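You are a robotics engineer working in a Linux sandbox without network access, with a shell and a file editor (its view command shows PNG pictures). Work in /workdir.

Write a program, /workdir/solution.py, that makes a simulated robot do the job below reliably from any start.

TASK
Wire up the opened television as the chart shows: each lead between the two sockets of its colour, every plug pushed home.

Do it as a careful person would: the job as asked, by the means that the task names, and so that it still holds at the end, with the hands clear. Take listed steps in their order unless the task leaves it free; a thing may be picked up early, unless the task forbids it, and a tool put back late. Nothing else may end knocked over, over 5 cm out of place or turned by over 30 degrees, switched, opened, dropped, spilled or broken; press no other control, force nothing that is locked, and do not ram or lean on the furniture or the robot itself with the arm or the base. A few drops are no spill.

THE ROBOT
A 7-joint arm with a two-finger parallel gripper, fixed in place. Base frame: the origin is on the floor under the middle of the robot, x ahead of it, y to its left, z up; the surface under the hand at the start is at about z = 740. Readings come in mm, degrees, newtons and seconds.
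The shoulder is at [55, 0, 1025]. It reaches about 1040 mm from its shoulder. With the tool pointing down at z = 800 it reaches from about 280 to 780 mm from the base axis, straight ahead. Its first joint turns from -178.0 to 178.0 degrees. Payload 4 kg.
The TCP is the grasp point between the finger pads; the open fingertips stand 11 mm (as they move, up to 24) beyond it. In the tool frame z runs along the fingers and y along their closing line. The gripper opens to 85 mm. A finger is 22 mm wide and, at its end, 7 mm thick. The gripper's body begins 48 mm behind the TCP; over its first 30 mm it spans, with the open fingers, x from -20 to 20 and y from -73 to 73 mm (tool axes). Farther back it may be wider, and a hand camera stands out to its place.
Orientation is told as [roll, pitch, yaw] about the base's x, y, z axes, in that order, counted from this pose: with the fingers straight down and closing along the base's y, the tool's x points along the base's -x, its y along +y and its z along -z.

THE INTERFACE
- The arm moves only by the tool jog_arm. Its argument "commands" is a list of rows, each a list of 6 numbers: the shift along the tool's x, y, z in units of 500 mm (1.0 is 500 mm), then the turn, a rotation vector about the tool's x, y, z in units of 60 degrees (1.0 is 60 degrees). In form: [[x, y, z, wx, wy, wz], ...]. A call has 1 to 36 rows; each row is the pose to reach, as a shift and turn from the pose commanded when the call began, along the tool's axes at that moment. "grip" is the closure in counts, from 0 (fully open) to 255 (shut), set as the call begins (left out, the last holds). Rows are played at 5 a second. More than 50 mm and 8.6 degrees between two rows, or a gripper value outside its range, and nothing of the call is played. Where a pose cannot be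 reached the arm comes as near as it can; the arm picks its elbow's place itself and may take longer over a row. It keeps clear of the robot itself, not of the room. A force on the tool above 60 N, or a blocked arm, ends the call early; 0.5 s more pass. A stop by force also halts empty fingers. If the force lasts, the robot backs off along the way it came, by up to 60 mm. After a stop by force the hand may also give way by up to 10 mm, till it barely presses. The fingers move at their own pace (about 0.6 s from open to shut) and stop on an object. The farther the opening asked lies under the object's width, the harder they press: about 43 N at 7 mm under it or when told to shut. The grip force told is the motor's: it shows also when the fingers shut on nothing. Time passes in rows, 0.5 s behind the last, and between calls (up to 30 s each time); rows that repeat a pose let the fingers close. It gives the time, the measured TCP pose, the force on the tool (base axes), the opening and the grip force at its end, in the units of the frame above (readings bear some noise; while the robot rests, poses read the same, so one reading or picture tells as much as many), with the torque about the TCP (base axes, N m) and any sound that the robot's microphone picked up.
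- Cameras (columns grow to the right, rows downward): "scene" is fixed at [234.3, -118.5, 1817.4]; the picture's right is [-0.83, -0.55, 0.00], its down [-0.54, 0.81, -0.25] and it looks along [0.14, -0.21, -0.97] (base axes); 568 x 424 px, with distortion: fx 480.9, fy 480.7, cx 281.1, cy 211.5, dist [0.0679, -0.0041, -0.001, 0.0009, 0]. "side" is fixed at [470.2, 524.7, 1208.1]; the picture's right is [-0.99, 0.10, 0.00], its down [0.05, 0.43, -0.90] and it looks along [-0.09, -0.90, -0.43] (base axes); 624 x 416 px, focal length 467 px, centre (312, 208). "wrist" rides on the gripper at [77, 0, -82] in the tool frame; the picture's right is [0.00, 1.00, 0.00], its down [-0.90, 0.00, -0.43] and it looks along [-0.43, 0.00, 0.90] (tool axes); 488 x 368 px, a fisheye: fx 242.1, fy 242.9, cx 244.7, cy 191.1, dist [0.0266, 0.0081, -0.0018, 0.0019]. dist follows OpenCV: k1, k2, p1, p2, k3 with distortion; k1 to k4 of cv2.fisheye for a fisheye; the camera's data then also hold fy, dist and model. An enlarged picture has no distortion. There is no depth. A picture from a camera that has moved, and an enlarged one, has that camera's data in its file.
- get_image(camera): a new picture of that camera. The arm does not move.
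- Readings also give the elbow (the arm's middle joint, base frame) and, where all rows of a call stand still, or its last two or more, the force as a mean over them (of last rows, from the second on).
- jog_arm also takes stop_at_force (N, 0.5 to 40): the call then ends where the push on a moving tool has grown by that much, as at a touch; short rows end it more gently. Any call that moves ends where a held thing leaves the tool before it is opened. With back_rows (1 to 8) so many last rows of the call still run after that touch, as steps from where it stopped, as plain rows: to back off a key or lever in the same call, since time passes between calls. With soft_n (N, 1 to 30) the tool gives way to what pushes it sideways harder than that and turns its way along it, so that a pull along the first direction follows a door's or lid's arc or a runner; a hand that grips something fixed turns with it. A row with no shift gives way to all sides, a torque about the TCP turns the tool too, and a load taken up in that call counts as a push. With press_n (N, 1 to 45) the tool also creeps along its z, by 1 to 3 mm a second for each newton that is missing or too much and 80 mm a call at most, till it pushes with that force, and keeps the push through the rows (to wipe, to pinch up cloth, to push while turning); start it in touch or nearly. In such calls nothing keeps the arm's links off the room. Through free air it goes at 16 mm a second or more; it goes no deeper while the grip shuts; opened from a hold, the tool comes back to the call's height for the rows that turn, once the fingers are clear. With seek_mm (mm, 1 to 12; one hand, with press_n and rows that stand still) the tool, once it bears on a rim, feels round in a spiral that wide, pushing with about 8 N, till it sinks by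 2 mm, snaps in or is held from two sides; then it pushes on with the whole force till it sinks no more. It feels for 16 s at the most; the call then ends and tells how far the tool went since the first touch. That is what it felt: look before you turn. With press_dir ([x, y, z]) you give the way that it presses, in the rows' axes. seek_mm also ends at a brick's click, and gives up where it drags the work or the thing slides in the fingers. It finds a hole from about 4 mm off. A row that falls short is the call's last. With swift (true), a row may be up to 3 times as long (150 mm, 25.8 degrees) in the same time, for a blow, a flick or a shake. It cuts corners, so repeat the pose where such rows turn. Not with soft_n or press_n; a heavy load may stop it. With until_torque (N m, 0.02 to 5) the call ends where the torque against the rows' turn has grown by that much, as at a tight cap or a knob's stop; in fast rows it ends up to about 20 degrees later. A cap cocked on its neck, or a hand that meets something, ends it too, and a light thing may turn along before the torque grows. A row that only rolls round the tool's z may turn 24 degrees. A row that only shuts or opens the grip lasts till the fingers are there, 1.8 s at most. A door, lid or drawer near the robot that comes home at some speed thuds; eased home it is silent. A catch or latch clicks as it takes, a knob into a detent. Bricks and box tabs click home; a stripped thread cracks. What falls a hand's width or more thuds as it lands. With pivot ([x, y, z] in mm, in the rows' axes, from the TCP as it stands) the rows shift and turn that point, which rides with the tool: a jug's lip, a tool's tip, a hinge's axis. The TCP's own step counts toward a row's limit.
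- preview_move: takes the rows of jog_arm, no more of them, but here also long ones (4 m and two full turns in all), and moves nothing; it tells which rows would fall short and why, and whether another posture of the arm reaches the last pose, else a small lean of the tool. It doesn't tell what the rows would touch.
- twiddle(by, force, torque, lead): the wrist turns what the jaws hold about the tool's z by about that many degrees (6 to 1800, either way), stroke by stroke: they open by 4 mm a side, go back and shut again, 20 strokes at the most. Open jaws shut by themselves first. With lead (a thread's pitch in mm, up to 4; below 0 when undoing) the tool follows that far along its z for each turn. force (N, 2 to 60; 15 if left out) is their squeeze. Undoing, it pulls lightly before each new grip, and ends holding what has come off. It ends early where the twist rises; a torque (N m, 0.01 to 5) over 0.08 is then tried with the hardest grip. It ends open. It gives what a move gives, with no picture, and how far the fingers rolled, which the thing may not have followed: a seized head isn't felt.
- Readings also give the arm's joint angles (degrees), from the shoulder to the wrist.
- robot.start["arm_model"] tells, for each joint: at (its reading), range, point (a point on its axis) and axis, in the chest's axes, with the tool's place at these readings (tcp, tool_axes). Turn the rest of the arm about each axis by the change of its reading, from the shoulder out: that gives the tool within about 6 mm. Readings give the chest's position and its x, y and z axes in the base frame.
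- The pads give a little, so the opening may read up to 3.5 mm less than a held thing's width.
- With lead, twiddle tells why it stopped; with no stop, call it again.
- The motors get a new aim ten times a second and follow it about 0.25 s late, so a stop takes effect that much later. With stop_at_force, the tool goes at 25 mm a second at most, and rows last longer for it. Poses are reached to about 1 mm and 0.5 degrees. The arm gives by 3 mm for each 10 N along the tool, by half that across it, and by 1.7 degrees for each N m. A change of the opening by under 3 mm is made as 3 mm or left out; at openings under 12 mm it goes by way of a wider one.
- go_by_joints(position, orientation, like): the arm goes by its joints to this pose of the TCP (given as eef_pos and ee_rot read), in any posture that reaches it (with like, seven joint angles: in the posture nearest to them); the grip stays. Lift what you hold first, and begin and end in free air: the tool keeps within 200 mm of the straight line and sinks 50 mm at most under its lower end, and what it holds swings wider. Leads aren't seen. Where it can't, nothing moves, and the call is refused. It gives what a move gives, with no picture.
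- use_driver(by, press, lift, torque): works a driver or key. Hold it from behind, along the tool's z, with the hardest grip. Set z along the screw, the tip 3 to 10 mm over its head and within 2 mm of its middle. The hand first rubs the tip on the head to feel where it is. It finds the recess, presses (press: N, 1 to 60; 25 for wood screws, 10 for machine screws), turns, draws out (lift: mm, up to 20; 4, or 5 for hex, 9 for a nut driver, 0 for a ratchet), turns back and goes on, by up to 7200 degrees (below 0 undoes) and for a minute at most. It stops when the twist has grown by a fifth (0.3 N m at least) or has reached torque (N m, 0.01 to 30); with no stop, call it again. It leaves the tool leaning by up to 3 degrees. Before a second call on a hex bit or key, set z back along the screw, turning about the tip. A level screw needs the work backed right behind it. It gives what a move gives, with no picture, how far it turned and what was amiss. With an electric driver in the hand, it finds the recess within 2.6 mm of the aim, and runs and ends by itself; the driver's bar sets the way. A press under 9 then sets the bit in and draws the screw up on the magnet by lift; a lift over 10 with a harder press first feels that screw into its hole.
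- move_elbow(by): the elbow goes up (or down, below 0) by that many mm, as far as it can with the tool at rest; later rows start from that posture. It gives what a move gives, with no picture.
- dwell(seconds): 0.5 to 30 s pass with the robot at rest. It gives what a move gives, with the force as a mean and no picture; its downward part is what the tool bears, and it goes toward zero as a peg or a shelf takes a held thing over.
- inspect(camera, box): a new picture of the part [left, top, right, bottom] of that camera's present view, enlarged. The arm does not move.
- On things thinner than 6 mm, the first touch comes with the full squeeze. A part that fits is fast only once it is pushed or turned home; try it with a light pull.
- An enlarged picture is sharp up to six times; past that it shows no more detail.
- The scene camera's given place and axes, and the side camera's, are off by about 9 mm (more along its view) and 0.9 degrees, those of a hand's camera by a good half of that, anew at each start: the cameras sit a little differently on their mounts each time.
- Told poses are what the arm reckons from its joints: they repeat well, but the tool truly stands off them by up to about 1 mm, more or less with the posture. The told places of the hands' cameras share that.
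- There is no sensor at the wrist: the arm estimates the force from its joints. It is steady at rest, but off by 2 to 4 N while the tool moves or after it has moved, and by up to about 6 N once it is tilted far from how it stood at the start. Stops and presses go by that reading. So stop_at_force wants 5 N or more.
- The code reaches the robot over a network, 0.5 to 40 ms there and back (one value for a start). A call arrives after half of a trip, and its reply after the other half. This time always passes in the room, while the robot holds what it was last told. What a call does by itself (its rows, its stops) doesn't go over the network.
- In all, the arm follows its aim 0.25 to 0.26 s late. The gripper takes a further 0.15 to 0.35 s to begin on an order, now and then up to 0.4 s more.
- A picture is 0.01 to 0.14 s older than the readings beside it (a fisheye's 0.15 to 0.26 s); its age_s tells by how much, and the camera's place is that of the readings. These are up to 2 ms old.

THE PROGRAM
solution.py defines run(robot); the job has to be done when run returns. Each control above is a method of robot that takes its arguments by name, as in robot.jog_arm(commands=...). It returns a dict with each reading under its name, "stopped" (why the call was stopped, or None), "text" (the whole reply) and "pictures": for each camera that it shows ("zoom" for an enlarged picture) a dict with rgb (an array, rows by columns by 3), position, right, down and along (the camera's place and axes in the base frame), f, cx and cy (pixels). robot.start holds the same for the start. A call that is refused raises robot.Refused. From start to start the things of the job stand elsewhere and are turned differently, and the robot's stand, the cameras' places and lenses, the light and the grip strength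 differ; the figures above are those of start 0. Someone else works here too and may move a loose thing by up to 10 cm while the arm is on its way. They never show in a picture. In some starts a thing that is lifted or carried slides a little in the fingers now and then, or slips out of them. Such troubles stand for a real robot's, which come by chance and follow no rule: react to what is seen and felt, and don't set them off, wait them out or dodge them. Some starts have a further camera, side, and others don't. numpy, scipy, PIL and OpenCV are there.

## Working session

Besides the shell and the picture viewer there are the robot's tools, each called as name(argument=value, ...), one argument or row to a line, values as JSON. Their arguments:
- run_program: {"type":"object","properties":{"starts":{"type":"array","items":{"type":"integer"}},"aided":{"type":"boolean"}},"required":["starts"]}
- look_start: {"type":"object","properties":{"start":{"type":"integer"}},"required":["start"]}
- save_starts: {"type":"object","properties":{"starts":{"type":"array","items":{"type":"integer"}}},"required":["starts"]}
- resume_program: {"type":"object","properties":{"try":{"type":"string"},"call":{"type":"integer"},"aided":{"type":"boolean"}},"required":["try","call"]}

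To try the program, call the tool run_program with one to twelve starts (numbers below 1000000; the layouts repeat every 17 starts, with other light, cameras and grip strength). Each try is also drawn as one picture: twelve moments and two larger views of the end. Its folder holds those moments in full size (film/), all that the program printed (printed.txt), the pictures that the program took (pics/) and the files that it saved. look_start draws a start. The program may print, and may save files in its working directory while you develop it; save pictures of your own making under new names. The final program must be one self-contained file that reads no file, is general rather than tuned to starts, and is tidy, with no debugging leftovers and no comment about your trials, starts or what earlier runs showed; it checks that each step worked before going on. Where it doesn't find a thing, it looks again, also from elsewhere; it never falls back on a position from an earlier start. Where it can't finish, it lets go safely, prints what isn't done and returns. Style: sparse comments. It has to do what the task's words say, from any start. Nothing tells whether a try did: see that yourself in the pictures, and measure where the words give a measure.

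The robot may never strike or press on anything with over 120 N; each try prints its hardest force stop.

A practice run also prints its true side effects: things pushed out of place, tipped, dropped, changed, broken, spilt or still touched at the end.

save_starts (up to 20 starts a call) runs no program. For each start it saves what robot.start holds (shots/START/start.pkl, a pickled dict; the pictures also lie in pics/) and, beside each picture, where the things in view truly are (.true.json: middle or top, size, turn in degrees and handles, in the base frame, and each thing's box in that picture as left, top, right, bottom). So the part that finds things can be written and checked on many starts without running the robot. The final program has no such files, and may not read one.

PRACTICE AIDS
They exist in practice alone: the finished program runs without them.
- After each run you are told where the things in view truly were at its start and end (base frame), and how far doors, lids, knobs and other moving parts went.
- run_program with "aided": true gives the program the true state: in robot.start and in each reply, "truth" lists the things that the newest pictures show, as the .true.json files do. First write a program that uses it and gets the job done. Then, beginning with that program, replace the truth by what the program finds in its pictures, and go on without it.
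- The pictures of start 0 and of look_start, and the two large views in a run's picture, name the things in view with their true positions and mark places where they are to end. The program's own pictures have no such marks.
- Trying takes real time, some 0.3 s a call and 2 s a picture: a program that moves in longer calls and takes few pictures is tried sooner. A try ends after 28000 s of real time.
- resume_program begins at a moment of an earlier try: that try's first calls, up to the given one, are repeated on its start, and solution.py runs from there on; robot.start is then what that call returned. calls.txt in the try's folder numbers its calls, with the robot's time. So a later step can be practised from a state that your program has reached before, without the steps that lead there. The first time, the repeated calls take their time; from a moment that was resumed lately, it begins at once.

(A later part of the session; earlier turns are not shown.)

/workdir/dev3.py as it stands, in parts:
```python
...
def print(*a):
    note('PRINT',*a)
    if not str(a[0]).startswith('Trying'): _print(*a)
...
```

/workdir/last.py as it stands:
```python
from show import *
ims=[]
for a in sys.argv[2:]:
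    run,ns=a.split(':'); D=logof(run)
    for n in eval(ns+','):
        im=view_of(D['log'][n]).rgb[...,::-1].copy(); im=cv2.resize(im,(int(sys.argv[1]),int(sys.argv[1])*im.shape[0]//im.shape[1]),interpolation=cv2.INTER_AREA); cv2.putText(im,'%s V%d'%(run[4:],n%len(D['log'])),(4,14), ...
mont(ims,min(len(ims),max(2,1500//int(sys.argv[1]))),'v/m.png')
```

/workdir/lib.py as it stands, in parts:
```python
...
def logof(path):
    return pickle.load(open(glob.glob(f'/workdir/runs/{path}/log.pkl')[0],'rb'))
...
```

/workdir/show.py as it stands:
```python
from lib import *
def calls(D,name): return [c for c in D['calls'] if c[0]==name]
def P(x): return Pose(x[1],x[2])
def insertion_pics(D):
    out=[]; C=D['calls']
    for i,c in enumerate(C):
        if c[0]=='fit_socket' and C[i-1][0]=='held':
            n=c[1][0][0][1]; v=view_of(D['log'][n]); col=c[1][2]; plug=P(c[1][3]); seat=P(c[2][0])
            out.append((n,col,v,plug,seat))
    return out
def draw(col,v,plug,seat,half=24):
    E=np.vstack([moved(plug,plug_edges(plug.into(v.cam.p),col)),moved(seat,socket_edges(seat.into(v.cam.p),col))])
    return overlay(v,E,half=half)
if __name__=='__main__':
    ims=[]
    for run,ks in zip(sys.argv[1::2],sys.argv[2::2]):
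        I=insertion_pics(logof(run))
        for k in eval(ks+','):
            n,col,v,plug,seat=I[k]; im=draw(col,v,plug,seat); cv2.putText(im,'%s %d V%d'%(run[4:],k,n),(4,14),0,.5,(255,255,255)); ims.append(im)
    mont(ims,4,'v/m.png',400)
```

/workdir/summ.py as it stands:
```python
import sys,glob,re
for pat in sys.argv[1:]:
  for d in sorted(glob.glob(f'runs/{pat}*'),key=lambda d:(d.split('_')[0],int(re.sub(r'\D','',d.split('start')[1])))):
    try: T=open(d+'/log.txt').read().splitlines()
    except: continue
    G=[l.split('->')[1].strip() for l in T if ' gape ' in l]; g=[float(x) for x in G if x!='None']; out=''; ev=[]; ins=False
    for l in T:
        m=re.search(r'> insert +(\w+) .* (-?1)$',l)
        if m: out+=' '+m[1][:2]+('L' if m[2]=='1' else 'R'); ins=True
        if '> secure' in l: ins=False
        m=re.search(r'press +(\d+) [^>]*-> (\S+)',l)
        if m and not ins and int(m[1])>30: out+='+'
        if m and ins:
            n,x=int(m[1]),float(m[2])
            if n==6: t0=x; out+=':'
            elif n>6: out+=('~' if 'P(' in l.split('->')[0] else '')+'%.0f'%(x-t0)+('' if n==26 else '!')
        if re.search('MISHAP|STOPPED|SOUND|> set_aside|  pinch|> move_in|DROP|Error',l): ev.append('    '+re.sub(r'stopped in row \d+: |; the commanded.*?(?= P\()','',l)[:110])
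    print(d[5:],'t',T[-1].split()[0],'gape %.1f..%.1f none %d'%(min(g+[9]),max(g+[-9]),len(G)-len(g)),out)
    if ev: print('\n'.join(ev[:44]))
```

run_program(
  starts=[1021,2042,3063,4084,5105,6126,7147,8168,9189,10210,11231,12252],
)

```text
start 1021: the program ran to its end; ended at 614 s after 439 calls; force stops 0; side effects: none; picture: runs/027_start1021/film.png
truly, at the start (base frame, mm): red lead middle [388.0, 223.0, 743.0]; red plug middle [277.0, 226.0, 746.0], turned 88.0 degrees; red plug middle [498.0, 219.0, 746.0], turned -92.0 degrees; green lead middle [424.0, 297.0, 743.0]; green plug middle [313.0, 293.0, 746.0], turned 92.0 degrees; green plug middle [534.0, 302.0, 746.0], turned -88.0 degrees; orange lead middle [479.0, 373.0, 743.0]; orange plug middle [376.0, 414.0, 746.0], turned 68.0 degrees; orange plug middle [581.0, 332.0, 746.0], turned -112.0 degrees; purple lead middle [409.0, 374.0, 744.0]; purple plug middle [299.0, 363.0, 746.0], turned 96.0 degrees; purple plug middle [519.0, 385.0, 747.0], turned -84.0 degrees; yellow lead middle [393.0, -349.0, 743.0]; yellow plug middle [282.0, -341.0, 746.0], turned 85.0 degrees; yellow plug middle [503.0, -361.0, 746.0], turned -99.0 degrees; blue lead middle [500.0, -408.0, 744.0]
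truly, at the end (base frame, mm): red lead middle [438.0, -57.0, 777.0]; red plug middle [476.0, -138.0, 785.0], turned -179.0 degrees; red plug middle [438.0, 38.0, 784.0], turned 0.0 degrees; green lead middle [313.0, -51.0, 777.0]; green plug middle [324.0, 38.0, 785.0], turned 1.0 degrees; green plug middle [286.0, -138.0, 785.0], turned -179.0 degrees; orange lead middle [477.0, -58.0, 778.0]; orange plug middle [514.0, -138.0, 785.0], turned -179.0 degrees; orange plug middle [476.0, 38.0, 785.0], turned 0.0 degrees; purple lead middle [359.0, -52.0, 777.0]; purple plug middle [362.0, 38.0, 784.0], turned 0.0 degrees; purple plug middle [324.0, -138.0, 784.0], turned -180.0 degrees; yellow lead middle [393.0, -55.0, 778.0]; yellow plug middle [400.0, 38.0, 785.0], turned 1.0 degrees; yellow plug middle [400.0, -138.0, 785.0], turned -180.0 degrees; blue lead middle [475.0, -49.0, 778.0]

start 2042: the program ran to its end; ended at 646 s after 454 calls; force stops 0; side effects: none; picture: runs/027_start2042/film.png
truly, at the start (base frame, mm): red lead middle [500.0, -65.0, 743.0]; red plug middle [452.0, 34.0, 746.0], turned 31.0 degrees; red plug middle [531.0, -171.0, 747.0], turned -168.0 degrees; green lead middle [488.0, -61.0, 745.0]; green plug middle [388.0, -14.0, 746.0], turned 64.0 degrees; green plug middle [588.0, -110.0, 747.0], turned -116.0 degrees; orange lead middle [549.0, -158.0, 746.0]; orange plug middle [465.0, -87.0, 747.0], turned 52.0 degrees; orange plug middle [625.0, -238.0, 746.0], turned -139.0 degrees; purple lead middle [679.0, -54.0, 743.0]; purple plug middle [617.0, 37.0, 746.0], turned 34.0 degrees; purple plug middle [741.0, -146.0, 746.0], turned -146.0 degrees; yellow lead middle [81.0, -528.0, 743.0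]; yellow plug middle [57.0, -420.0, 746.0], turned 12.0 degrees; yellow plug middle [103.0, -636.0, 746.0], turned -168.0 degrees; blue lead middle [192.0, -550.0, 743.0]
truly, at the end (base frame, mm): red lead middle [377.0, -364.0, 780.0]; red plug middle [310.0, -434.0, 785.0], turned 134.0 degrees; red plug middle [408.0, -282.0, 785.0], turned -45.0 degrees; green lead middle [254.0, -255.0, 777.0]; green plug middle [327.0, -202.0, 784.0], turned -45.0 degrees; green plug middle [175.0, -300.0, 784.0], turned 136.0 degrees; orange lead middle [367.0, -378.0, 777.0]; orange plug middle [337.0, -461.0, 785.0], turned 135.0 degrees; orange plug middle [435.0, -309.0, 784.0], turned -45.0 degrees; purple lead middle [288.0, -291.0, 777.0]; purple plug middle [354.0, -229.0, 785.0], turned -44.0 degrees; purple plug middle [202.0, -327.0, 785.0], turned 135.0 degrees; yellow lead middle [335.0, -330.0, 777.0]; yellow plug middle [381.0, -256.0, 784.0], turned -45.0 degrees; yellow plug middle [256.0, -381.0, 785.0], turned 135.0 degrees; blue lead middle [373.0, -374.0, 779.0]

start 3063: the program ran to its end; ended at 623 s after 441 calls; force stops 0; side effects: none; picture: runs/027_start3063/film.png
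truly, at the start (base frame, mm): red lead middle [362.0, 283.0, 744.0]; red plug middle [252.0, 288.0, 746.0], turned 86.0 degrees; red plug middle [473.0, 279.0, 747.0], turned -91.0 degrees; green lead middle [428.0, 281.0, 743.0]; green plug middle [325.0, 322.0, 746.0], turned 68.0 degrees; green plug middle [530.0, 239.0, 746.0], turned -111.0 degrees; orange lead middle [364.0, 366.0, 744.0]; orange plug middle [257.0, 339.0, 746.0], turned 104.0 degrees; orange plug middle [471.0, 392.0, 747.0], turned -76.0 degrees; purple lead middle [433.0, 384.0, 743.0]; purple plug middle [333.0, 432.0, 746.0], turned 65.0 degrees; purple plug middle [532.0, 337.0, 746.0], turned -115.0 degrees; yellow lead middle [399.0, -284.0, 743.0]; yellow plug middle [289.0, -289.0, 746.0], turned 93.0 degrees; yellow plug middle [510.0, -279.0, 746.0], turned -87.0 degrees; blue lead middle [511.0, -293.0, 743.0]
truly, at the end (base frame, mm): red lead middle [475.0, 9.0, 778.0]; red plug middle [476.0, -88.0, 785.0], turned 179.0 degrees; red plug middle [438.0, 88.0, 785.0], turned 0.0 degrees; green lead middle [312.0, -1.0, 777.0]; green plug middle [324.0, 88.0, 784.0], turned 0.0 degrees; green plug middle [286.0, -88.0, 785.0], turned -179.0 degrees; orange lead middle [511.0, 10.0, 777.0]; orange plug middle [514.0, -88.0, 784.0], turned 180.0 degrees; orange plug middle [476.0, 88.0, 784.0], turned 0.0 degrees; purple lead middle [352.0, -1.0, 777.0]; purple plug middle [362.0, 88.0, 785.0], turned 1.0 degrees; purple plug middle [324.0, -88.0, 784.0], turned -179.0 degrees; yellow lead middle [391.0, -5.0, 777.0]; yellow plug middle [400.0, 88.0, 784.0], turned 0.0 degrees; yellow plug middle [400.0, -88.0, 784.0], turned -180.0 degrees; blue lead middle [476.0, 0.0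, 780.0]

start 4084: the program ran to its end; ended at 616 s after 442 calls; force stops 0; side effects: none; picture: runs/027_start4084/film.png
truly, at the start (base frame, mm): red lead middle [498.0, -195.0, 743.0]; red plug middle [426.0, -111.0, 746.0], turned 40.0 degrees; red plug middle [569.0, -279.0, 746.0], turned -140.0 degrees; green lead middle [580.0, -171.0, 744.0]; green plug middle [488.0, -110.0, 747.0], turned 59.0 degrees; green plug middle [671.0, -234.0, 746.0], turned -125.0 degrees; orange lead middle [526.0, -37.0, 743.0]; orange plug middle [464.0, 55.0, 746.0], turned 34.0 degrees; orange plug middle [588.0, -128.0, 746.0], turned -146.0 degrees; purple lead middle [503.0, -106.0, 743.0]; purple plug middle [442.0, -14.0, 746.0], turned 33.0 degrees; purple plug middle [561.0, -200.0, 746.0], turned -148.0 degrees; yellow lead middle [104.0, -579.0, 743.0]; yellow plug middle [48.0, -483.0, 746.0], turned 30.0 degrees; yellow plug middle [159.0, -675.0, 746.0], turned -150.0 degrees; blue lead middle [179.0, -605.0, 743.0]
truly, at the end (base frame, mm): red lead middle [306.0, -386.0, 777.0]; red plug middle [274.0, -470.0, 784.0], turned 135.0 degrees; red plug middle [372.0, -318.0, 784.0], turned -45.0 degrees; green lead middle [217.0, -289.0, 777.0]; green plug middle [292.0, -237.0, 784.0], turned -44.0 degrees; green plug middle [140.0, -335.0, 785.0], turned 136.0 degrees; orange lead middle [332.0, -413.0, 778.0]; orange plug middle [301.0, -497.0, 785.0], turned 136.0 degrees; orange plug middle [399.0, -345.0, 785.0], turned -46.0 degrees; purple lead middle [253.0, -326.0, 777.0]; purple plug middle [319.0, -264.0, 785.0], turned -45.0 degrees; purple plug middle [167.0, -362.0, 784.0], turned 135.0 degrees; yellow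 lead middle [275.0, -353.0, 778.0]; yellow plug middle [346.0, -291.0, 785.0], turned -44.0 degrees; yellow plug middle [221.0, -416.0, 785.0], turned 135.0 degrees; blue lead middle [336.0, -406.0, 778.0]

start 5105: the program ran to its end; ended at 640 s after 457 calls; force stops 0; side effects: none; picture: runs/027_start5105/film.png
truly, at the start (base frame, mm): red lead middle [437.0, -133.0, 743.0]; red plug middle [346.0, -70.0, 746.0], turned 55.0 degrees; red plug middle [527.0, -197.0, 746.0], turned -125.0 degrees; green lead middle [554.0, -142.0, 743.0]; green plug middle [479.0, -61.0, 746.0], turned 44.0 degrees; green plug middle [630.0, -221.0, 746.0], turned -134.0 degrees; orange lead middle [501.0, -111.0, 745.0]; orange plug middle [401.0, -63.0, 746.0], turned 60.0 degrees; orange plug middle [605.0, -144.0, 747.0], turned -100.0 degrees; purple lead middle [651.0, -59.0, 743.0]; purple plug middle [581.0, 26.0, 746.0], turned 39.0 degrees; purple plug middle [720.0, -146.0, 746.0], turned -141.0 degrees; yellow lead middle [60.0, -584.0, 743.0]; yellow plug middle [30.0, -477.0, 746.0], turned 15.0 degrees; yellow plug middle [88.0, -691.0, 746.0], turned -165.0 degrees; blue lead middle [105.0, -642.0, 745.0]
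truly, at the end (base frame, mm): red lead middle [341.0, -402.0, 779.0]; red plug middle [372.0, -318.0, 785.0], turned -45.0 degrees; red plug middle [275.0, -470.0, 785.0], turned 134.0 degrees; green lead middle [218.0, -290.0, 777.0]; green plug middle [292.0, -237.0, 784.0], turned -44.0 degrees; green plug middle [140.0, -335.0, 785.0], turned 136.0 degrees; orange lead middle [332.0, -413.0, 777.0]; orange plug middle [301.0, -496.0, 785.0], turned 136.0 degrees; orange plug middle [399.0, -344.0, 785.0], turned -46.0 degrees; purple lead middle [253.0, -326.0, 778.0]; purple plug middle [319.0, -264.0, 785.0], turned -44.0 degrees; purple plug middle [167.0, -362.0, 785.0], turned 135.0 degrees; yellow lead middle [299.0, -366.0, 778.0]; yellow plug middle [345.0, -291.0, 785.0], turned -44.0 degrees; yellow plug middle [221.0, -416.0, 785.0], turned 135.0 degrees; blue lead middle [338.0, -408.0, 780.0]

start 6126: the program ran to its end; ended at 616 s after 439 calls; force stops 0; side effects: none; picture: runs/027_start6126/film.png
truly, at the start (base frame, mm): red lead middle [490.0, 303.0, 743.0]; red plug middle [399.0, 366.0, 747.0], turned 57.0 degrees; red plug middle [581.0, 242.0, 746.0], turned -121.0 degrees; green lead middle [483.0, 314.0, 745.0]; green plug middle [375.0, 288.0, 747.0], turned 103.0 degrees; green plug middle [590.0, 340.0, 747.0], turned -77.0 degrees; orange lead middle [415.0, 376.0, 743.0]; orange plug middle [304.0, 377.0, 746.0], turned 89.0 degrees; orange plug middle [525.0, 373.0, 746.0], turned -91.0 degrees; purple lead middle [399.0, 436.0, 743.0]; purple plug middle [291.0, 462.0, 746.0], turned 76.0 degrees; purple plug middle [506.0, 410.0, 746.0], turned -104.0 degrees; yellow lead middle [447.0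, -259.0, 743.0]; yellow plug middle [339.0, -282.0, 746.0], turned 102.0 degrees; yellow plug middle [555.0, -238.0, 746.0], turned -79.0 degrees; blue lead middle [419.0, -354.0, 743.0]
truly, at the end (base frame, mm): red lead middle [473.0, 10.0, 779.0]; red plug middle [476.0, -88.0, 784.0], turned 180.0 degrees; red plug middle [438.0, 88.0, 784.0], turned 0.0 degrees; green lead middle [307.0, -1.0, 777.0]; green plug middle [324.0, 88.0, 784.0], turned 1.0 degrees; green plug middle [286.0, -88.0, 784.0], turned -180.0 degrees; orange lead middle [477.0, -8.0, 777.0]; orange plug middle [514.0, -88.0, 784.0], turned -180.0 degrees; orange plug middle [476.0, 88.0, 785.0], turned -1.0 degrees; purple lead middle [359.0, -2.0, 777.0]; purple plug middle [362.0, 88.0, 784.0], turned 1.0 degrees; purple plug middle [324.0, -88.0, 785.0], turned 180.0 degrees; yellow lead middle [421.0, 3.0, 778.0]; yellow plug middle [400.0, 88.0, 785.0], turned 1.0 degrees; yellow plug middle [400.0, -88.0, 785.0], turned 180.0 degrees; blue lead middle [477.0, 0.0, 780.0]

start 7147: the program ran to its end; ended at 616 s after 439 calls; force stops 0; side effects: none; picture: runs/027_start7147/film.png
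truly, at the start (base frame, mm): red lead middle [484.0, 280.0, 745.0]; red plug middle [375.0, 299.0, 747.0], turned 80.0 degrees; red plug middle [593.0, 263.0, 746.0], turned -97.0 degrees; green lead middle [462.0, 310.0, 743.0]; green plug middle [369.0, 250.0, 746.0], turned 122.0 degrees; green plug middle [556.0, 369.0, 746.0], turned -58.0 degrees; orange lead middle [465.0, 417.0, 743.0]; orange plug middle [355.0, 423.0, 746.0], turned 86.0 degrees; orange plug middle [575.0, 409.0, 746.0], turned -94.0 degrees; purple lead middle [471.0, 482.0, 743.0]; purple plug middle [361.0, 470.0, 746.0], turned 96.0 degrees; purple plug middle [581.0, 493.0, 746.0], turned -84.0 degrees; yellow lead middle [441.0, -320.0, 743.0]; yellow plug middle [335.0, -287.0, 746.0], turned 73.0 degrees; yellow plug middle [546.0, -354.0, 746.0], turned -107.0 degrees; blue lead middle [493.0, -288.0, 743.0]
truly, at the end (base frame, mm): red lead middle [475.0, 8.0, 779.0]; red plug middle [476.0, -88.0, 784.0], turned 179.0 degrees; red plug middle [438.0, 88.0, 784.0], turned 0.0 degrees; green lead middle [315.0, -1.0, 777.0]; green plug middle [324.0, 88.0, 784.0], turned 1.0 degrees; green plug middle [286.0, -88.0, 784.0], turned -180.0 degrees; orange lead middle [477.0, -8.0, 777.0]; orange plug middle [514.0, -88.0, 784.0], turned -180.0 degrees; orange plug middle [476.0, 88.0, 784.0], turned 0.0 degrees; purple lead middle [360.0, -2.0, 777.0]; purple plug middle [362.0, 88.0, 784.0], turned 1.0 degrees; purple plug middle [324.0, -88.0, 784.0], turned 180.0 degrees; yellow lead middle [402.0, -1.0, 778.0]; yellow plug middle [400.0, 88.0, 784.0], turned 0.0 degrees; yellow plug middle [400.0, -88.0, 785.0], turned -180.0 degrees; blue lead middle [477.0, 0.0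, 779.0]

start 8168: the program ran to its end; ended at 598 s after 435 calls; force stops 0; side effects: none; picture: runs/027_start8168/film.png
truly, at the start (base frame, mm): red lead middle [499.0, -207.0, 743.0]; red plug middle [424.0, -126.0, 746.0], turned 43.0 degrees; red plug middle [574.0, -288.0, 746.0], turned -137.0 degrees; green lead middle [539.0, -163.0, 743.0]; green plug middle [448.0, -100.0, 746.0], turned 55.0 degrees; green plug middle [629.0, -227.0, 746.0], turned -125.0 degrees; orange lead middle [540.0, -51.0, 743.0]; orange plug middle [465.0, 30.0, 746.0], turned 42.0 degrees; orange plug middle [614.0, -133.0, 746.0], turned -138.0 degrees; purple lead middle [607.0, -55.0, 743.0]; purple plug middle [533.0, 28.0, 746.0], turned 41.0 degrees; purple plug middle [679.0, -138.0, 746.0], turned -139.0 degrees; yellow lead middle [131.0, -633.0, 743.0]; yellow plug middle [72.0, -539.0, 746.0], turned 32.0 degrees; yellow plug middle [188.0, -727.0, 746.0], turned -148.0 degrees; blue lead middle [94.0, -680.0, 743.0]
truly, at the end (base frame, mm): red lead middle [306.0, -386.0, 778.0]; red plug middle [274.0, -470.0, 785.0], turned 136.0 degrees; red plug middle [372.0, -318.0, 785.0], turned -45.0 degrees; green lead middle [223.0, -296.0, 777.0]; green plug middle [292.0, -237.0, 784.0], turned -44.0 degrees; green plug middle [140.0, -335.0, 785.0], turned 135.0 degrees; orange lead middle [369.0, -425.0, 778.0]; orange plug middle [301.0, -497.0, 785.0], turned 135.0 degrees; orange plug middle [399.0, -345.0, 785.0], turned -45.0 degrees; purple lead middle [253.0, -326.0, 777.0]; purple plug middle [319.0, -264.0, 784.0], turned -45.0 degrees; purple plug middle [167.0, -362.0, 785.0], turned 135.0 degrees; yellow lead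 middle [273.0, -352.0, 778.0]; yellow plug middle [346.0, -291.0, 784.0], turned -45.0 degrees; yellow plug middle [221.0, -416.0, 785.0], turned 135.0 degrees; blue lead middle [336.0, -406.0, 777.0]

start 9189: the program ran to its end; ended at 648 s after 450 calls; force stops 0; side effects: none; picture: runs/027_start9189/film.png
truly, at the start (base frame, mm): red lead middle [666.0, -180.0, 743.0]; red plug middle [590.0, -100.0, 746.0], turned 43.0 degrees; red plug middle [742.0, -261.0, 746.0], turned -136.0 degrees; green lead middle [795.0, -129.0, 743.0]; green plug middle [708.0, -61.0, 746.0], turned 49.0 degrees; green plug middle [887.0, -191.0, 746.0], turned -122.0 degrees; orange lead middle [748.0, -145.0, 743.0]; orange plug middle [675.0, -62.0, 746.0], turned 34.0 degrees; orange plug middle [836.0, -210.0, 746.0], turned -120.0 degrees; purple lead middle [887.0, -83.0, 743.0]; purple plug middle [786.0, -40.0, 746.0], turned 67.0 degrees; purple plug middle [989.0, -127.0, 746.0], turned -113.0 degrees; yellow lead middle [367.0, -641.0, 743.0]; yellow plug middle [285.0, -566.0, 746.0], turned 47.0 degrees; yellow plug middle [448.0, -716.0, 746.0], turned -133.0 degrees; blue lead middle [214.0, -571.0, 743.0]
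truly, at the end (base frame, mm): red lead middle [554.0, -398.0, 780.0]; red plug middle [487.0, -470.0, 784.0], turned 135.0 degrees; red plug middle [585.0, -318.0, 785.0], turned -45.0 degrees; green lead middle [433.0, -293.0, 777.0]; green plug middle [504.0, -237.0, 784.0], turned -44.0 degrees; green plug middle [352.0, -335.0, 784.0], turned 135.0 degrees; orange lead middle [544.0, -413.0, 777.0]; orange plug middle [513.0, -496.0, 784.0], turned 136.0 degrees; orange plug middle [611.0, -345.0, 785.0], turned -45.0 degrees; purple lead middle [460.0, -319.0, 777.0]; purple plug middle [531.0, -264.0, 784.0], turned -45.0 degrees; purple plug middle [379.0, -362.0, 784.0], turned 135.0 degrees; yellow lead middle [492.0, -353.0, 778.0]; yellow plug middle [558.0, -291.0, 785.0], turned -44.0 degrees; yellow plug middle [433.0, -416.0, 785.0], turned 135.0 degrees; blue lead middle [550.0, -409.0, 779.0]

start 10210: the program ran to its end; ended at 630 s after 454 calls; force stops 0; side effects: none; picture: runs/027_start10210/film.png
truly, at the start (base frame, mm): red lead middle [651.0, -177.0, 743.0]; red plug middle [564.0, -110.0, 746.0], turned 52.0 degrees; red plug middle [738.0, -246.0, 746.0], turned -128.0 degrees; green lead middle [616.0, -94.0, 743.0]; green plug middle [547.0, -8.0, 746.0], turned 39.0 degrees; green plug middle [685.0, -180.0, 746.0], turned -141.0 degrees; orange lead middle [662.0, -60.0, 743.0]; orange plug middle [597.0, 30.0, 746.0], turned 35.0 degrees; orange plug middle [725.0, -150.0, 746.0], turned -145.0 degrees; purple lead middle [736.0, 6.0, 743.0]; purple plug middle [703.0, 112.0, 746.0], turned 17.0 degrees; purple plug middle [768.0, -100.0, 746.0], turned -163.0 degrees; yellow lead middle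 [186.0, -532.0, 743.0]; yellow plug middle [97.0, -465.0, 746.0], turned 53.0 degrees; yellow plug middle [273.0, -599.0, 746.0], turned -127.0 degrees; blue lead middle [260.0, -552.0, 743.0]
truly, at the end (base frame, mm): red lead middle [448.0, -363.0, 779.0]; red plug middle [381.0, -434.0, 785.0], turned 134.0 degrees; red plug middle [478.0, -283.0, 785.0], turned -45.0 degrees; green lead middle [332.0, -265.0, 777.0]; green plug middle [398.0, -202.0, 785.0], turned -44.0 degrees; green plug middle [246.0, -300.0, 785.0], turned 135.0 degrees; orange lead middle [474.0, -388.0, 778.0]; orange plug middle [408.0, -461.0, 785.0], turned 134.0 degrees; orange plug middle [505.0, -310.0, 785.0], turned -44.0 degrees; purple lead middle [359.0, -291.0, 776.0]; purple plug middle [425.0, -229.0, 784.0], turned -44.0 degrees; purple plug middle [273.0, -327.0, 785.0], turned 135.0 degrees; yellow lead middle [404.0, -326.0, 778.0]; yellow plug middle [452.0, -256.0, 785.0], turned -44.0 degrees; yellow plug middle [327.0, -381.0, 785.0], turned 135.0 degrees; blue lead middle [442.0, -370.0, 780.0]

start 11231: the program ran to its end; ended at 776 s after 524 calls; force stops 0; side effects: none; picture: runs/027_start11231/film.png
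truly, at the start (base frame, mm): red lead middle [600.0, -375.0, 745.0]; red plug middle [543.0, -281.0, 747.0], turned 31.0 degrees; red plug middle [657.0, -470.0, 746.0], turned -148.0 degrees; green lead middle [522.0, -313.0, 745.0]; green plug middle [452.0, -228.0, 746.0], turned 42.0 degrees; green plug middle [586.0, -402.0, 755.0], turned -147.0 degrees; orange lead middle [579.0, -333.0, 744.0]; orange plug middle [481.0, -282.0, 747.0], turned 63.0 degrees; orange plug middle [677.0, -385.0, 746.0], turned -118.0 degrees; purple lead middle [691.0, -161.0, 743.0]; purple plug middle [590.0, -116.0, 746.0], turned 66.0 degrees; purple plug middle [791.0, -206.0, 746.0], turned -114.0 degrees; yellow lead middle [153.0, -691.0, 743.0]; yellow plug middle [68.0, -619.0, 746.0], turned 50.0 degrees; yellow plug middle [237.0, -762.0, 746.0], turned -130.0 degrees; blue lead middle [142.0, -814.0, 744.0]
truly, at the end (base frame, mm): red lead middle [376.0, -527.0, 777.0]; red plug middle [345.0, -611.0, 784.0], turned 135.0 degrees; red plug middle [443.0, -459.0, 785.0], turned -45.0 degrees; green lead middle [289.0, -431.0, 777.0]; green plug middle [362.0, -379.0, 784.0], turned -44.0 degrees; green plug middle [211.0, -477.0, 784.0], turned 135.0 degrees; orange lead middle [432.0, -571.0, 780.0]; orange plug middle [372.0, -638.0, 784.0], turned -46.0 degrees; orange plug middle [470.0, -486.0, 784.0], turned 135.0 degrees; purple lead middle [324.0, -468.0, 777.0]; purple plug middle [389.0, -406.0, 784.0], turned -44.0 degrees; purple plug middle [238.0, -504.0, 784.0], turned 135.0 degrees; yellow lead middle [344.0, -494.0, 777.0]; yellow plug middle [416.0, -432.0, 784.0], turned -45.0 degrees; yellow plug middle [291.0, -557.0, 784.0], turned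 135.0 degrees; blue lead middle [408.0, -548.0, 779.0]

start 12252: the program ran to its end; ended at 616 s after 438 calls; force stops 0; side effects: none; picture: runs/027_start12252/film.png
truly, at the start (base frame, mm): red lead middle [513.0, -120.0, 743.0]; red plug middle [446.0, -32.0, 746.0], turned 37.0 degrees; red plug middle [579.0, -209.0, 746.0], turned -143.0 degrees; green lead middle [660.0, -147.0, 743.0]; green plug middle [563.0, -95.0, 746.0], turned 62.0 degrees; green plug middle [758.0, -199.0, 746.0], turned -118.0 degrees; orange lead middle [599.0, -79.0, 743.0]; orange plug middle [504.0, -21.0, 746.0], turned 59.0 degrees; orange plug middle [693.0, -137.0, 746.0], turned -121.0 degrees; purple lead middle [625.0, -1.0, 743.0]; purple plug middle [521.0, 36.0, 746.0], turned 70.0 degrees; purple plug middle [729.0, -40.0, 746.0], turned -110.0 degrees; yellow lead middle [112.0, -528.0, 743.0]; yellow plug middle [26.0, -458.0, 746.0], turned 47.0 degrees; yellow plug middle [203.0, -590.0, 746.0], turned -121.0 degrees; blue lead middle [190.0, -629.0, 743.0]
truly, at the end (base frame, mm): red lead middle [376.0, -386.0, 777.0]; red plug middle [345.0, -470.0, 784.0], turned 135.0 degrees; red plug middle [443.0, -318.0, 784.0], turned -45.0 degrees; green lead middle [288.0, -290.0, 777.0]; green plug middle [363.0, -237.0, 785.0], turned -44.0 degrees; green plug middle [210.0, -335.0, 785.0], turned 136.0 degrees; orange lead middle [403.0, -413.0, 778.0]; orange plug middle [372.0, -497.0, 785.0], turned 136.0 degrees; orange plug middle [470.0, -345.0, 784.0], turned -45.0 degrees; purple lead middle [323.0, -326.0, 777.0]; purple plug middle [389.0, -264.0, 785.0], turned -44.0 degrees; purple plug middle [238.0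, -362.0, 785.0], turned 135.0 degrees; yellow lead middle [345.0, -352.0, 778.0]; yellow plug middle [416.0, -291.0, 785.0], turned -44.0 degrees; yellow plug middle [291.0, -416.0, 785.0], turned 135.0 degrees; blue lead middle [407.0, -406.0, 778.0]
```

```bash
cd /workdir; python3 summ.py 027 | cut -c1-260; cat runs/027_start1021/printed.txt; python3 last.py 375 $(for s in 1021 2042 3063 4084 5105 6126 7147 8168 9189 10210 11231 12252; do echo 027_start$s:-1; done)
```

```text
027_start1021 t 613 gape -0.7..0.3 none 0  reR:6 reL:2~6 puL:6 puR:7 orR:7 orL:6 grL:6 grR:6 yeL:6 yeR:6 blL:6 blR:2~7 whL:5 whR:6
027_start2042 t 644 gape -0.5..0.5 none 0  orR:7 orL:6 puL:6 puR:6 grL:7 grR:6 reR:7 reL:6 whL:6 whR:6 yeL:2~7 yeR:7 blL:6 blR:7
      529 #366 MISHAP take the fingers did not close on the blue plug gap 0.0
027_start3063 t 622 gape -0.7..0.2 none 0  reR:4~7 reL:6 grL:6 grR:8 orR:3~7 orL:3~7 puL:6 puR:7 blL:6 blR:7 yeL:3~7 yeR:5~7 whL:6 whR:6
027_start4084 t 614 gape -0.5..0.4 none 0  reR:1~7 reL:7 orR:6 orL:6 grL:7 grR:6 puL:6 puR:6 yeL:7 yeR:6 blL:2~7 blR:1~7 whL:6 whR:6
027_start5105 t 639 gape -0.4..0.4 none 0  orR:6 orL:6 puL:6 puR puR:6 grL:6 grR:6 reR:6 reL:7 blL:7 blR:7 whL:6 whR:6 yeL:7 yeR:7
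      180 #124 MISHAP insert the purple plug does not go in gap 16.0
027_start6126 t 615 gape -0.7..0.3 none 0  orR:3~6 orL:6 puL:7 puR:6 grL:7 grR:5~5 reR:2~6 reL:3~7 blL:7 blR:6 whL:7 whR:6 yeL:7 yeR:6
027_start7147 t 615 gape -0.6..0.4 none 0  orR:7 orL:2~7 puL:6 puR:6 reR:6 reL:6 grL:6 grR:6 yeL:7 yeR:6 whL:6 whR:6 blL:2~7 blR:2~6
027_start8168 t 597 gape -0.7..0.3 none 0  orR:6 orL:6 puL:7 puR:6 reR:7 reL:6 grL:6 grR:6 blL:7 blR:1~7 yeL:7 yeR:7 whL:7 whR:6
027_start9189 t 646 gape -0.6..0.5 none 0  puL:7 puR:6 grL:6 grR:6 orR:7 orL:7 reR:1~7 reL:7 blL:2~8 blR:6 yeL:7 yeR:6 whL:7 whR:6
      140 #93 > set_aside  orange P(836.61 -210.95 746.20|-29.8 0.1 -1.1) P(7.03 0.00 -25.67|0.0 13.5 0.0) A(390, 
027_start10210 t 629 gape -0.7..0.7 none 0  reR:7 reL:6 orR:7 orL:7 grL:6 grR:6 puL:7 puR:6 yeL:6 yeR:7 whL:6 whR:6 blL:2~7 blR:6
      517 #366 > set_aside  blue P(188.82 -466.95 742.44|129.9 -3.2 -3.0) P(6.91 0.00 -26.72|0.0 0.4 4.5) []
027_start11231 t 774 gape -0.3..0.6 none 0  puL:7 puR:7 reR:2~7 reL:4~7 orR:1~6 orL:7 grL:6 grR:6 yeL:7 yeR:2~7 blL:7 blR:1~6 whL:8 whR:7
      215 #143 STOPPED the force on the tool changed by as much as was asked P(488.00 -284.10 781.60|153.1 1.5 -0.
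      215 #143 MISHAP take the fingers met something beside the orange plug gap 23.7
      224 #149 > move_in  L(orange cov0.0 cl1.78 [[677.0, -384.0], [484.0, -283.0]]) P(483.61 -282.53 746.00|155.0
      233 #153    pinch -> P(67.93 0.00 -22.00|0.0 0.0 0.0) F[0.7 0.5 2.7] gap 2.9 P(546.00 -309.40 763.80|162.2 0
      264 #169 MISHAP take the orange plug lies on its side gap 27.6
      279 #179 MISHAP take the orange plug lies on its side gap 28.1
      286 #183 > move_in  L(orange cov0.0 cl1.62 [[380.0, -616.0], [543.0, -473.0]]) P(379.71 -615.81 783.48|-138.
      295 #187    pinch -> P(31.94 0.00 -22.00|0.0 0.0 0.0) F[-0.3 -0.7 -0.6] gap 2.1 P(404.20 -595.30 793.90|-142
      370 #231 MISHAP measure the orange plug is not where it was seen gap 27.6
      387 #242 STOPPED the held thing left the tool P(542.20 -510.00 802.40|35.9 -1.4 -0.2) gap 0.0 F [-0.1 -2.3  
      387 #242 MISHAP take the fingers did not close on the orange plug gap 0.0
      403 #250    pinch -> P(50.49 0.00 -22.00|0.0 0.0 0.0) F[ 0.8 -1.  -0.8] gap 3.1 P(504.50 -541.30 793.80|30.4
027_start12252 t 615 gape -0.7..0.5 none 0  reR:1~7 reL:7 orR:6 orL:4~7 puL:7 puR:6 grL:7 grR:6 blL:6 blR:6 yeL:7 yeR:7 whL:6 whR:6
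```

View /workdir/v/m.png

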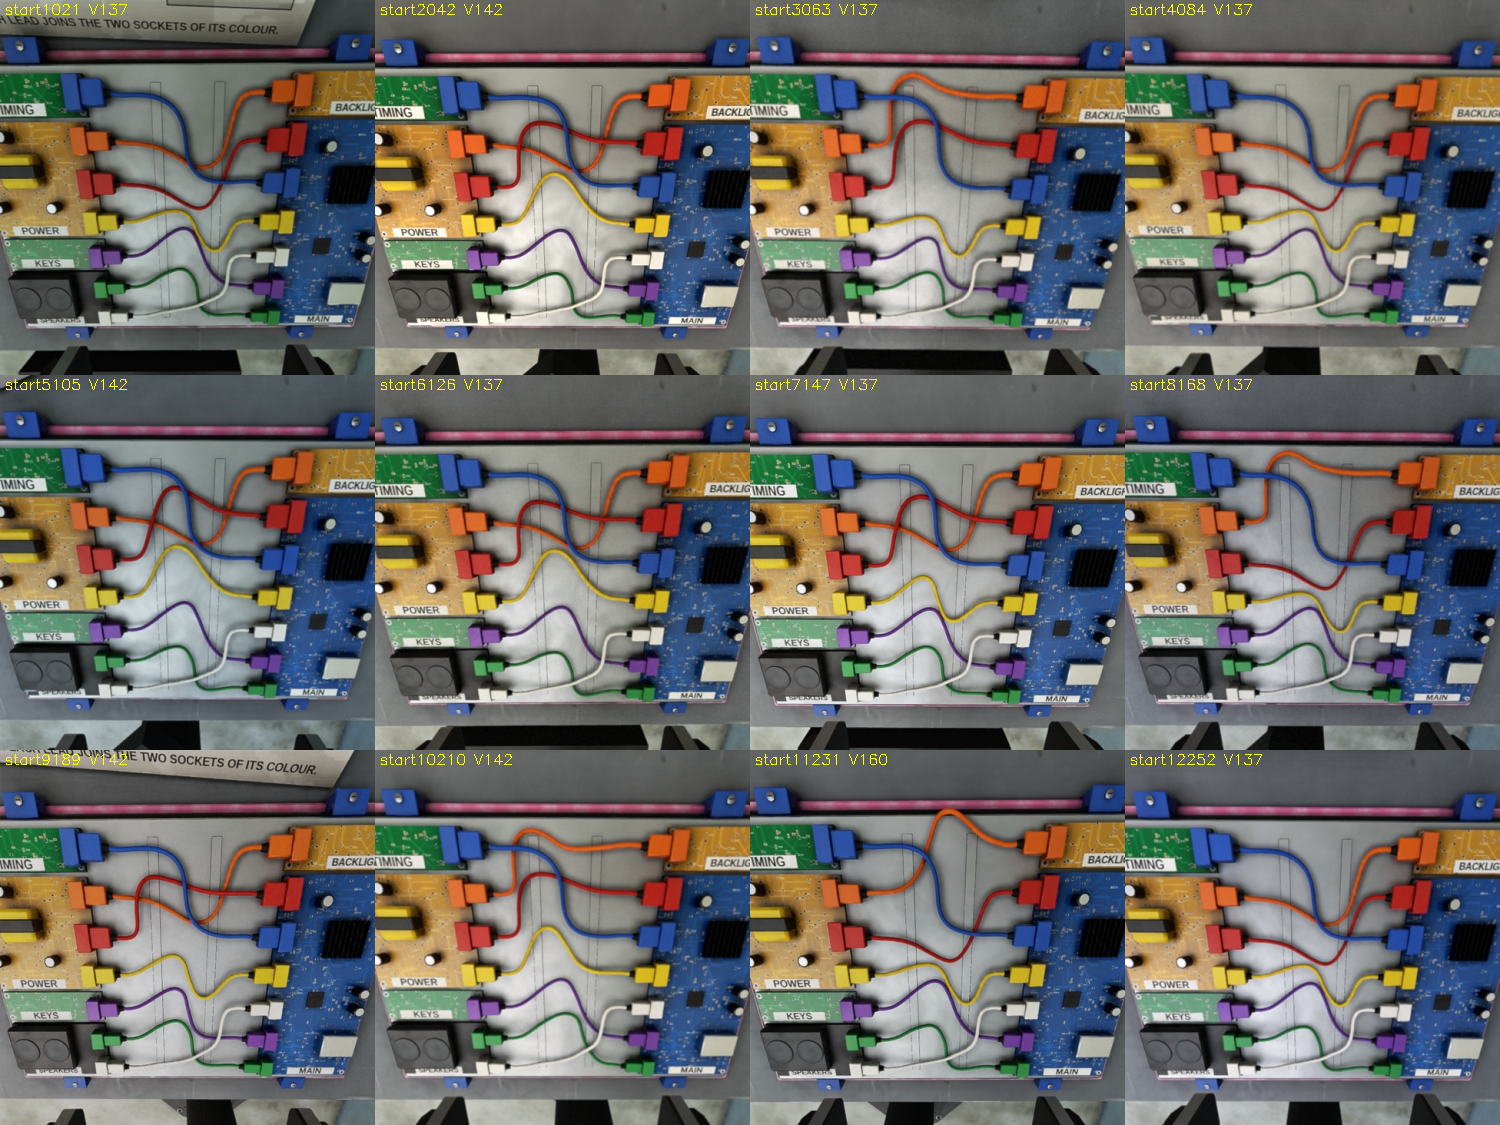

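```bash
cd /workdir; awk '$1>=196 && $1<=425' runs/027_start11231/log.txt | grep -v "fit_\|press\|> survey\|survey ->" | cut -c1-230 | head -60; grep -n "" runs/027_start11231/calls.txt | tail -3 | cut -c1-200
```

```text
  197 #131    gape  1 red -> 0.21 
  204 #135 > begin  [L(orange cov0.0 cl1.96 [[677.0, -384.0], [484.0, -283.0]]), L(green cov1.0 cl2.00 [[585.0, -402.0], [453.0, -229.0]])]
  204 #135 > measure  orange P(483.61 -282.53 746.00|155.0 0.0 0.0) 12
  210 #141    measure -> P(482.16 -280.89 746.18|153.1 1.5 -0.2) 
  210 #141 > take  orange P(482.16 -280.89 746.18|153.1 1.5 -0.2) G(13.2 P(488.21 -284.06 772.04|153.1 1.5 -0.2) o24)
  215 #143 STOPPED stopped in row 7: the force on the tool changed by as much as was asked; the commanded pose now lies on the row's line, as far along as the tool got P(488.00 -284.10 781.60|153.1 1.5 -0.2) gap 23.7 F [ 1.2 -2.6 
  215 #143 MISHAP take the fingers met something beside the orange plug gap 23.7
  215 #143 PRINT Trying again: the fingers met something beside the orange plug
  215 #143 > put_down 
  224 #149 > begin  [L(green cov1.0 cl2.00 [[585.0, -402.0], [453.0, -229.0]]), L(orange cov0.0 cl1.78 [[677.0, -384.0], [484.0, -283.0]])]
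  224 #149 > move_in  L(orange cov0.0 cl1.78 [[677.0, -384.0], [484.0, -283.0]]) P(483.61 -282.53 746.00|155.0 0.0 0.0) [ 676.88 -383.91  745.99] -1
  224 #149 > pinch  L(orange cov0.0 cl1.78 [[677.0, -384.0], [484.0, -283.0]]) P(483.61 -282.53 746.00|155.0 0.0 0.0)
  224 #149    plan_pinch -> G(-2.9 P(545.38 -309.78 764.20|162.1 0.0 0.0) o15) 
  233 #153    pinch -> P(67.93 0.00 -22.00|0.0 0.0 0.0) F[0.7 0.5 2.7] gap 2.9 P(546.00 -309.40 763.80|162.2 0.1 -0.1) j3 1
  233 #153 > lift  orange P(67.93 0.00 -22.00|0.0 0.0 0.0) [ 676.88 -383.91  745.99]
  239 #155 > lay  orange P(67.93 0.00 -22.00|0.0 0.0 0.0) -1
  247 #158 > put_down 
  257 #163 > begin  [L(orange cov0.0 cl1.83 [[379.0, -617.0], [541.0, -471.0]])]
  257 #163 > measure  orange P(378.71 -616.81 783.48|-138.0 0.0 0.0) 20
  264 #169    measure -> P(376.96 -618.41 778.74|-136.1 1.1 -88.9) 
  264 #169 > take  orange P(376.96 -618.41 778.74|-136.1 1.1 -88.9) G(26.7 P(384.98 -613.03 797.66|-136.0 -0.0 -5.2) o28)
  264 #169 MISHAP take the orange plug lies on its side gap 27.6
  264 #169 PRINT Trying again: the orange plug lies on its side
  264 #169 > put_down 
  271 #173 > begin  [L(orange cov0.0 cl1.67 [[542.0, -473.0], [379.0, -617.0]])]
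  271 #173 > measure  orange P(541.61 -473.32 783.49|42.0 0.0 0.0) 20
  279 #179    measure -> P(538.67 -473.78 788.10|41.3 14.6 88.1) 
  279 #179 > take  orange P(538.67 -473.78 788.10|41.3 14.6 88.1) G(26.5 P(535.96 -477.35 808.03|33.4 9.6 4.5) o28)
  279 #179 MISHAP take the orange plug lies on its side gap 28.1
  279 #179 PRINT Trying again: the orange plug lies on its side
  279 #179 > put_down 
  286 #183 > begin  [L(orange cov0.0 cl1.62 [[380.0, -616.0], [543.0, -473.0]])]
  286 #183 > move_in  L(orange cov0.0 cl1.62 [[380.0, -616.0], [543.0, -473.0]]) P(379.71 -615.81 783.48|-138.0 0.0 0.0) [ 542.61 -473.32  783.49] -1
  286 #183 > pinch  L(orange cov0.0 cl1.62 [[380.0, -616.0], [543.0, -473.0]]) P(379.71 -615.81 783.48|-138.0 0.0 0.0)
  286 #183    plan_pinch -> G(-7.5 P(404.00 -595.71 794.68|-142.9 0.0 0.0) o15) 
  295 #187    pinch -> P(31.94 0.00 -22.00|0.0 0.0 0.0) F[-0.3 -0.7 -0.6] gap 2.1 P(404.20 -595.30 793.90|-142.9 0.2 0.0) j3 -10
  295 #187 > lift  orange P(31.94 0.00 -22.00|0.0 0.0 0.0) [ 542.61 -473.32  783.49]
  300 #189 > lay  orange P(31.94 0.00 -22.00|0.0 0.0 0.0) -1
  310 #192 > put_down 
  321 #198 > begin  [L(orange cov0.0 cl1.96 [[210.0, -580.0], [412.0, -504.0]])]
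  321 #198 > measure  orange P(209.92 -580.13 783.48|-152.0 0.0 0.0) 20
  328 #204    measure -> P(208.14 -580.38 784.24|-148.2 -1.0 1.5) 
  328 #204 > take  orange P(208.14 -580.38 784.24|-148.2 -1.0 1.5) G(0.5 P(214.54 -575.85 803.10|-148.2 -1.0 1.5) o28)
  333 #207    take -> P(7.32 0.00 -18.85|0.0 -0.4 0.0) F[-0.4 -0.7 -0.9] gap 16.1 P(214.20 -575.90 803.00|-148.3 -0.6 1.2) j3 1
  333 #208    held  orange P(7.32 0.00 -18.85|0.0 -0.4 0.0) -> P(7.24 -0.25 -18.91|0.0 0.7 0.0) 
  333 #208 > lift  orange P(7.24 -0.25 -18.91|0.0 0.7 0.0) [ 412.34 -504.37  783.49]
  338 #210 > lay  orange P(7.24 -0.25 -18.91|0.0 0.7 0.0) -1
  345 #212 > insert  orange P(7.24 -0.25 -18.91|0.0 0.7 0.0) -1
  347 #214    held  orange P(7.24 -0.25 -18.91|0.0 0.7 0.0) V63 -> P(7.37 -0.30 -18.81|0.0 0.4 -0.0) 
  360 #222 > secure  -1 orange
  361 #224    gape  -1 orange -> -0.23 
  361 #224 > finish  orange
  361 #224 > measure  orange P(528.96 -480.77 792.49|45.1 -0.0 0.0) 20
  370 #231 MISHAP measure the orange plug is not where it was seen gap 27.6
  370 #231 > locate  1 orange
  375 #233    locate -> L(orange cov0.0 cl1.45 [[546.0, -505.0]]) 
  375 #233 > measure  orange P(545.86 -505.19 783.49|35.0 0.0 0.0) 20
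  382 #239    measure -> P(549.28 -505.12 775.83|36.2 -1.7 15.9) 
  382 #239 > take  orange P(549.28 -505.12 775.83|36.2 -1.7 15.9) G(41.4 P(542.57 -509.97 802.45|36.2 -1.7 -0.1) o28)
  387 #242 STOPPED stopped in row 1: the held thing left the tool; the commanded pose is now the measured one P(542.20 -510.00 802.40|35.9 -1.4 -0.2) gap 0.0 F [-0.1 -2.3  0.5]
522:522 774.5 s jog_arm
523:523 775.8 s jog_arm
524:524 775.8 s inspect
```

```bash
cd /workdir; python3 - <<'EOF'
from show import *
D=logof('027_start11231')
print([(i,l['tag']) for i,l in enumerate(D['log']) if 38<i<75])
EOF
python3 last.py 375 027_start11231:42,43,44,45,46,47,48,49,52,57,58,70; grep -n "STOPPED" runs/027_start11231/log.txt | head -1 | cut -c150-400
```

```text
[(39, 'insert'), (40, 'insert'), (41, 'secure'), (42, 'survey'), (43, 'survey'), (44, 'measure'), (45, 'measure'), (46, 'measure'), (47, 'survey'), (48, 'survey'), (49, 'survey'), (50, 'measure'), (51, 'measure'), (52, 'measure'), (53, 'survey'), (54, 'measure'), (55, 'measure'), (56, 'measure'), (57, 'survey'), (58, 'survey'), (59, 'measure'), (60, 'measure'), (61, 'measure'), (62, 'take'), (63, 'insert'), (64, 'insert'), (65, 'secure'), (66, 'measure'), (67, 'measure'), (68, 'measure'), (69, 'survey'), (70, 'measure'), (71, 'measure'), (72, 'measure'), (73, 'survey'), (74, 'measure')]
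along as the tool got P(488.00 -284.10 781.60|153.1 1.5 -0.2) gap 23.7 F [ 1.2 -2.6 -0.4]
```

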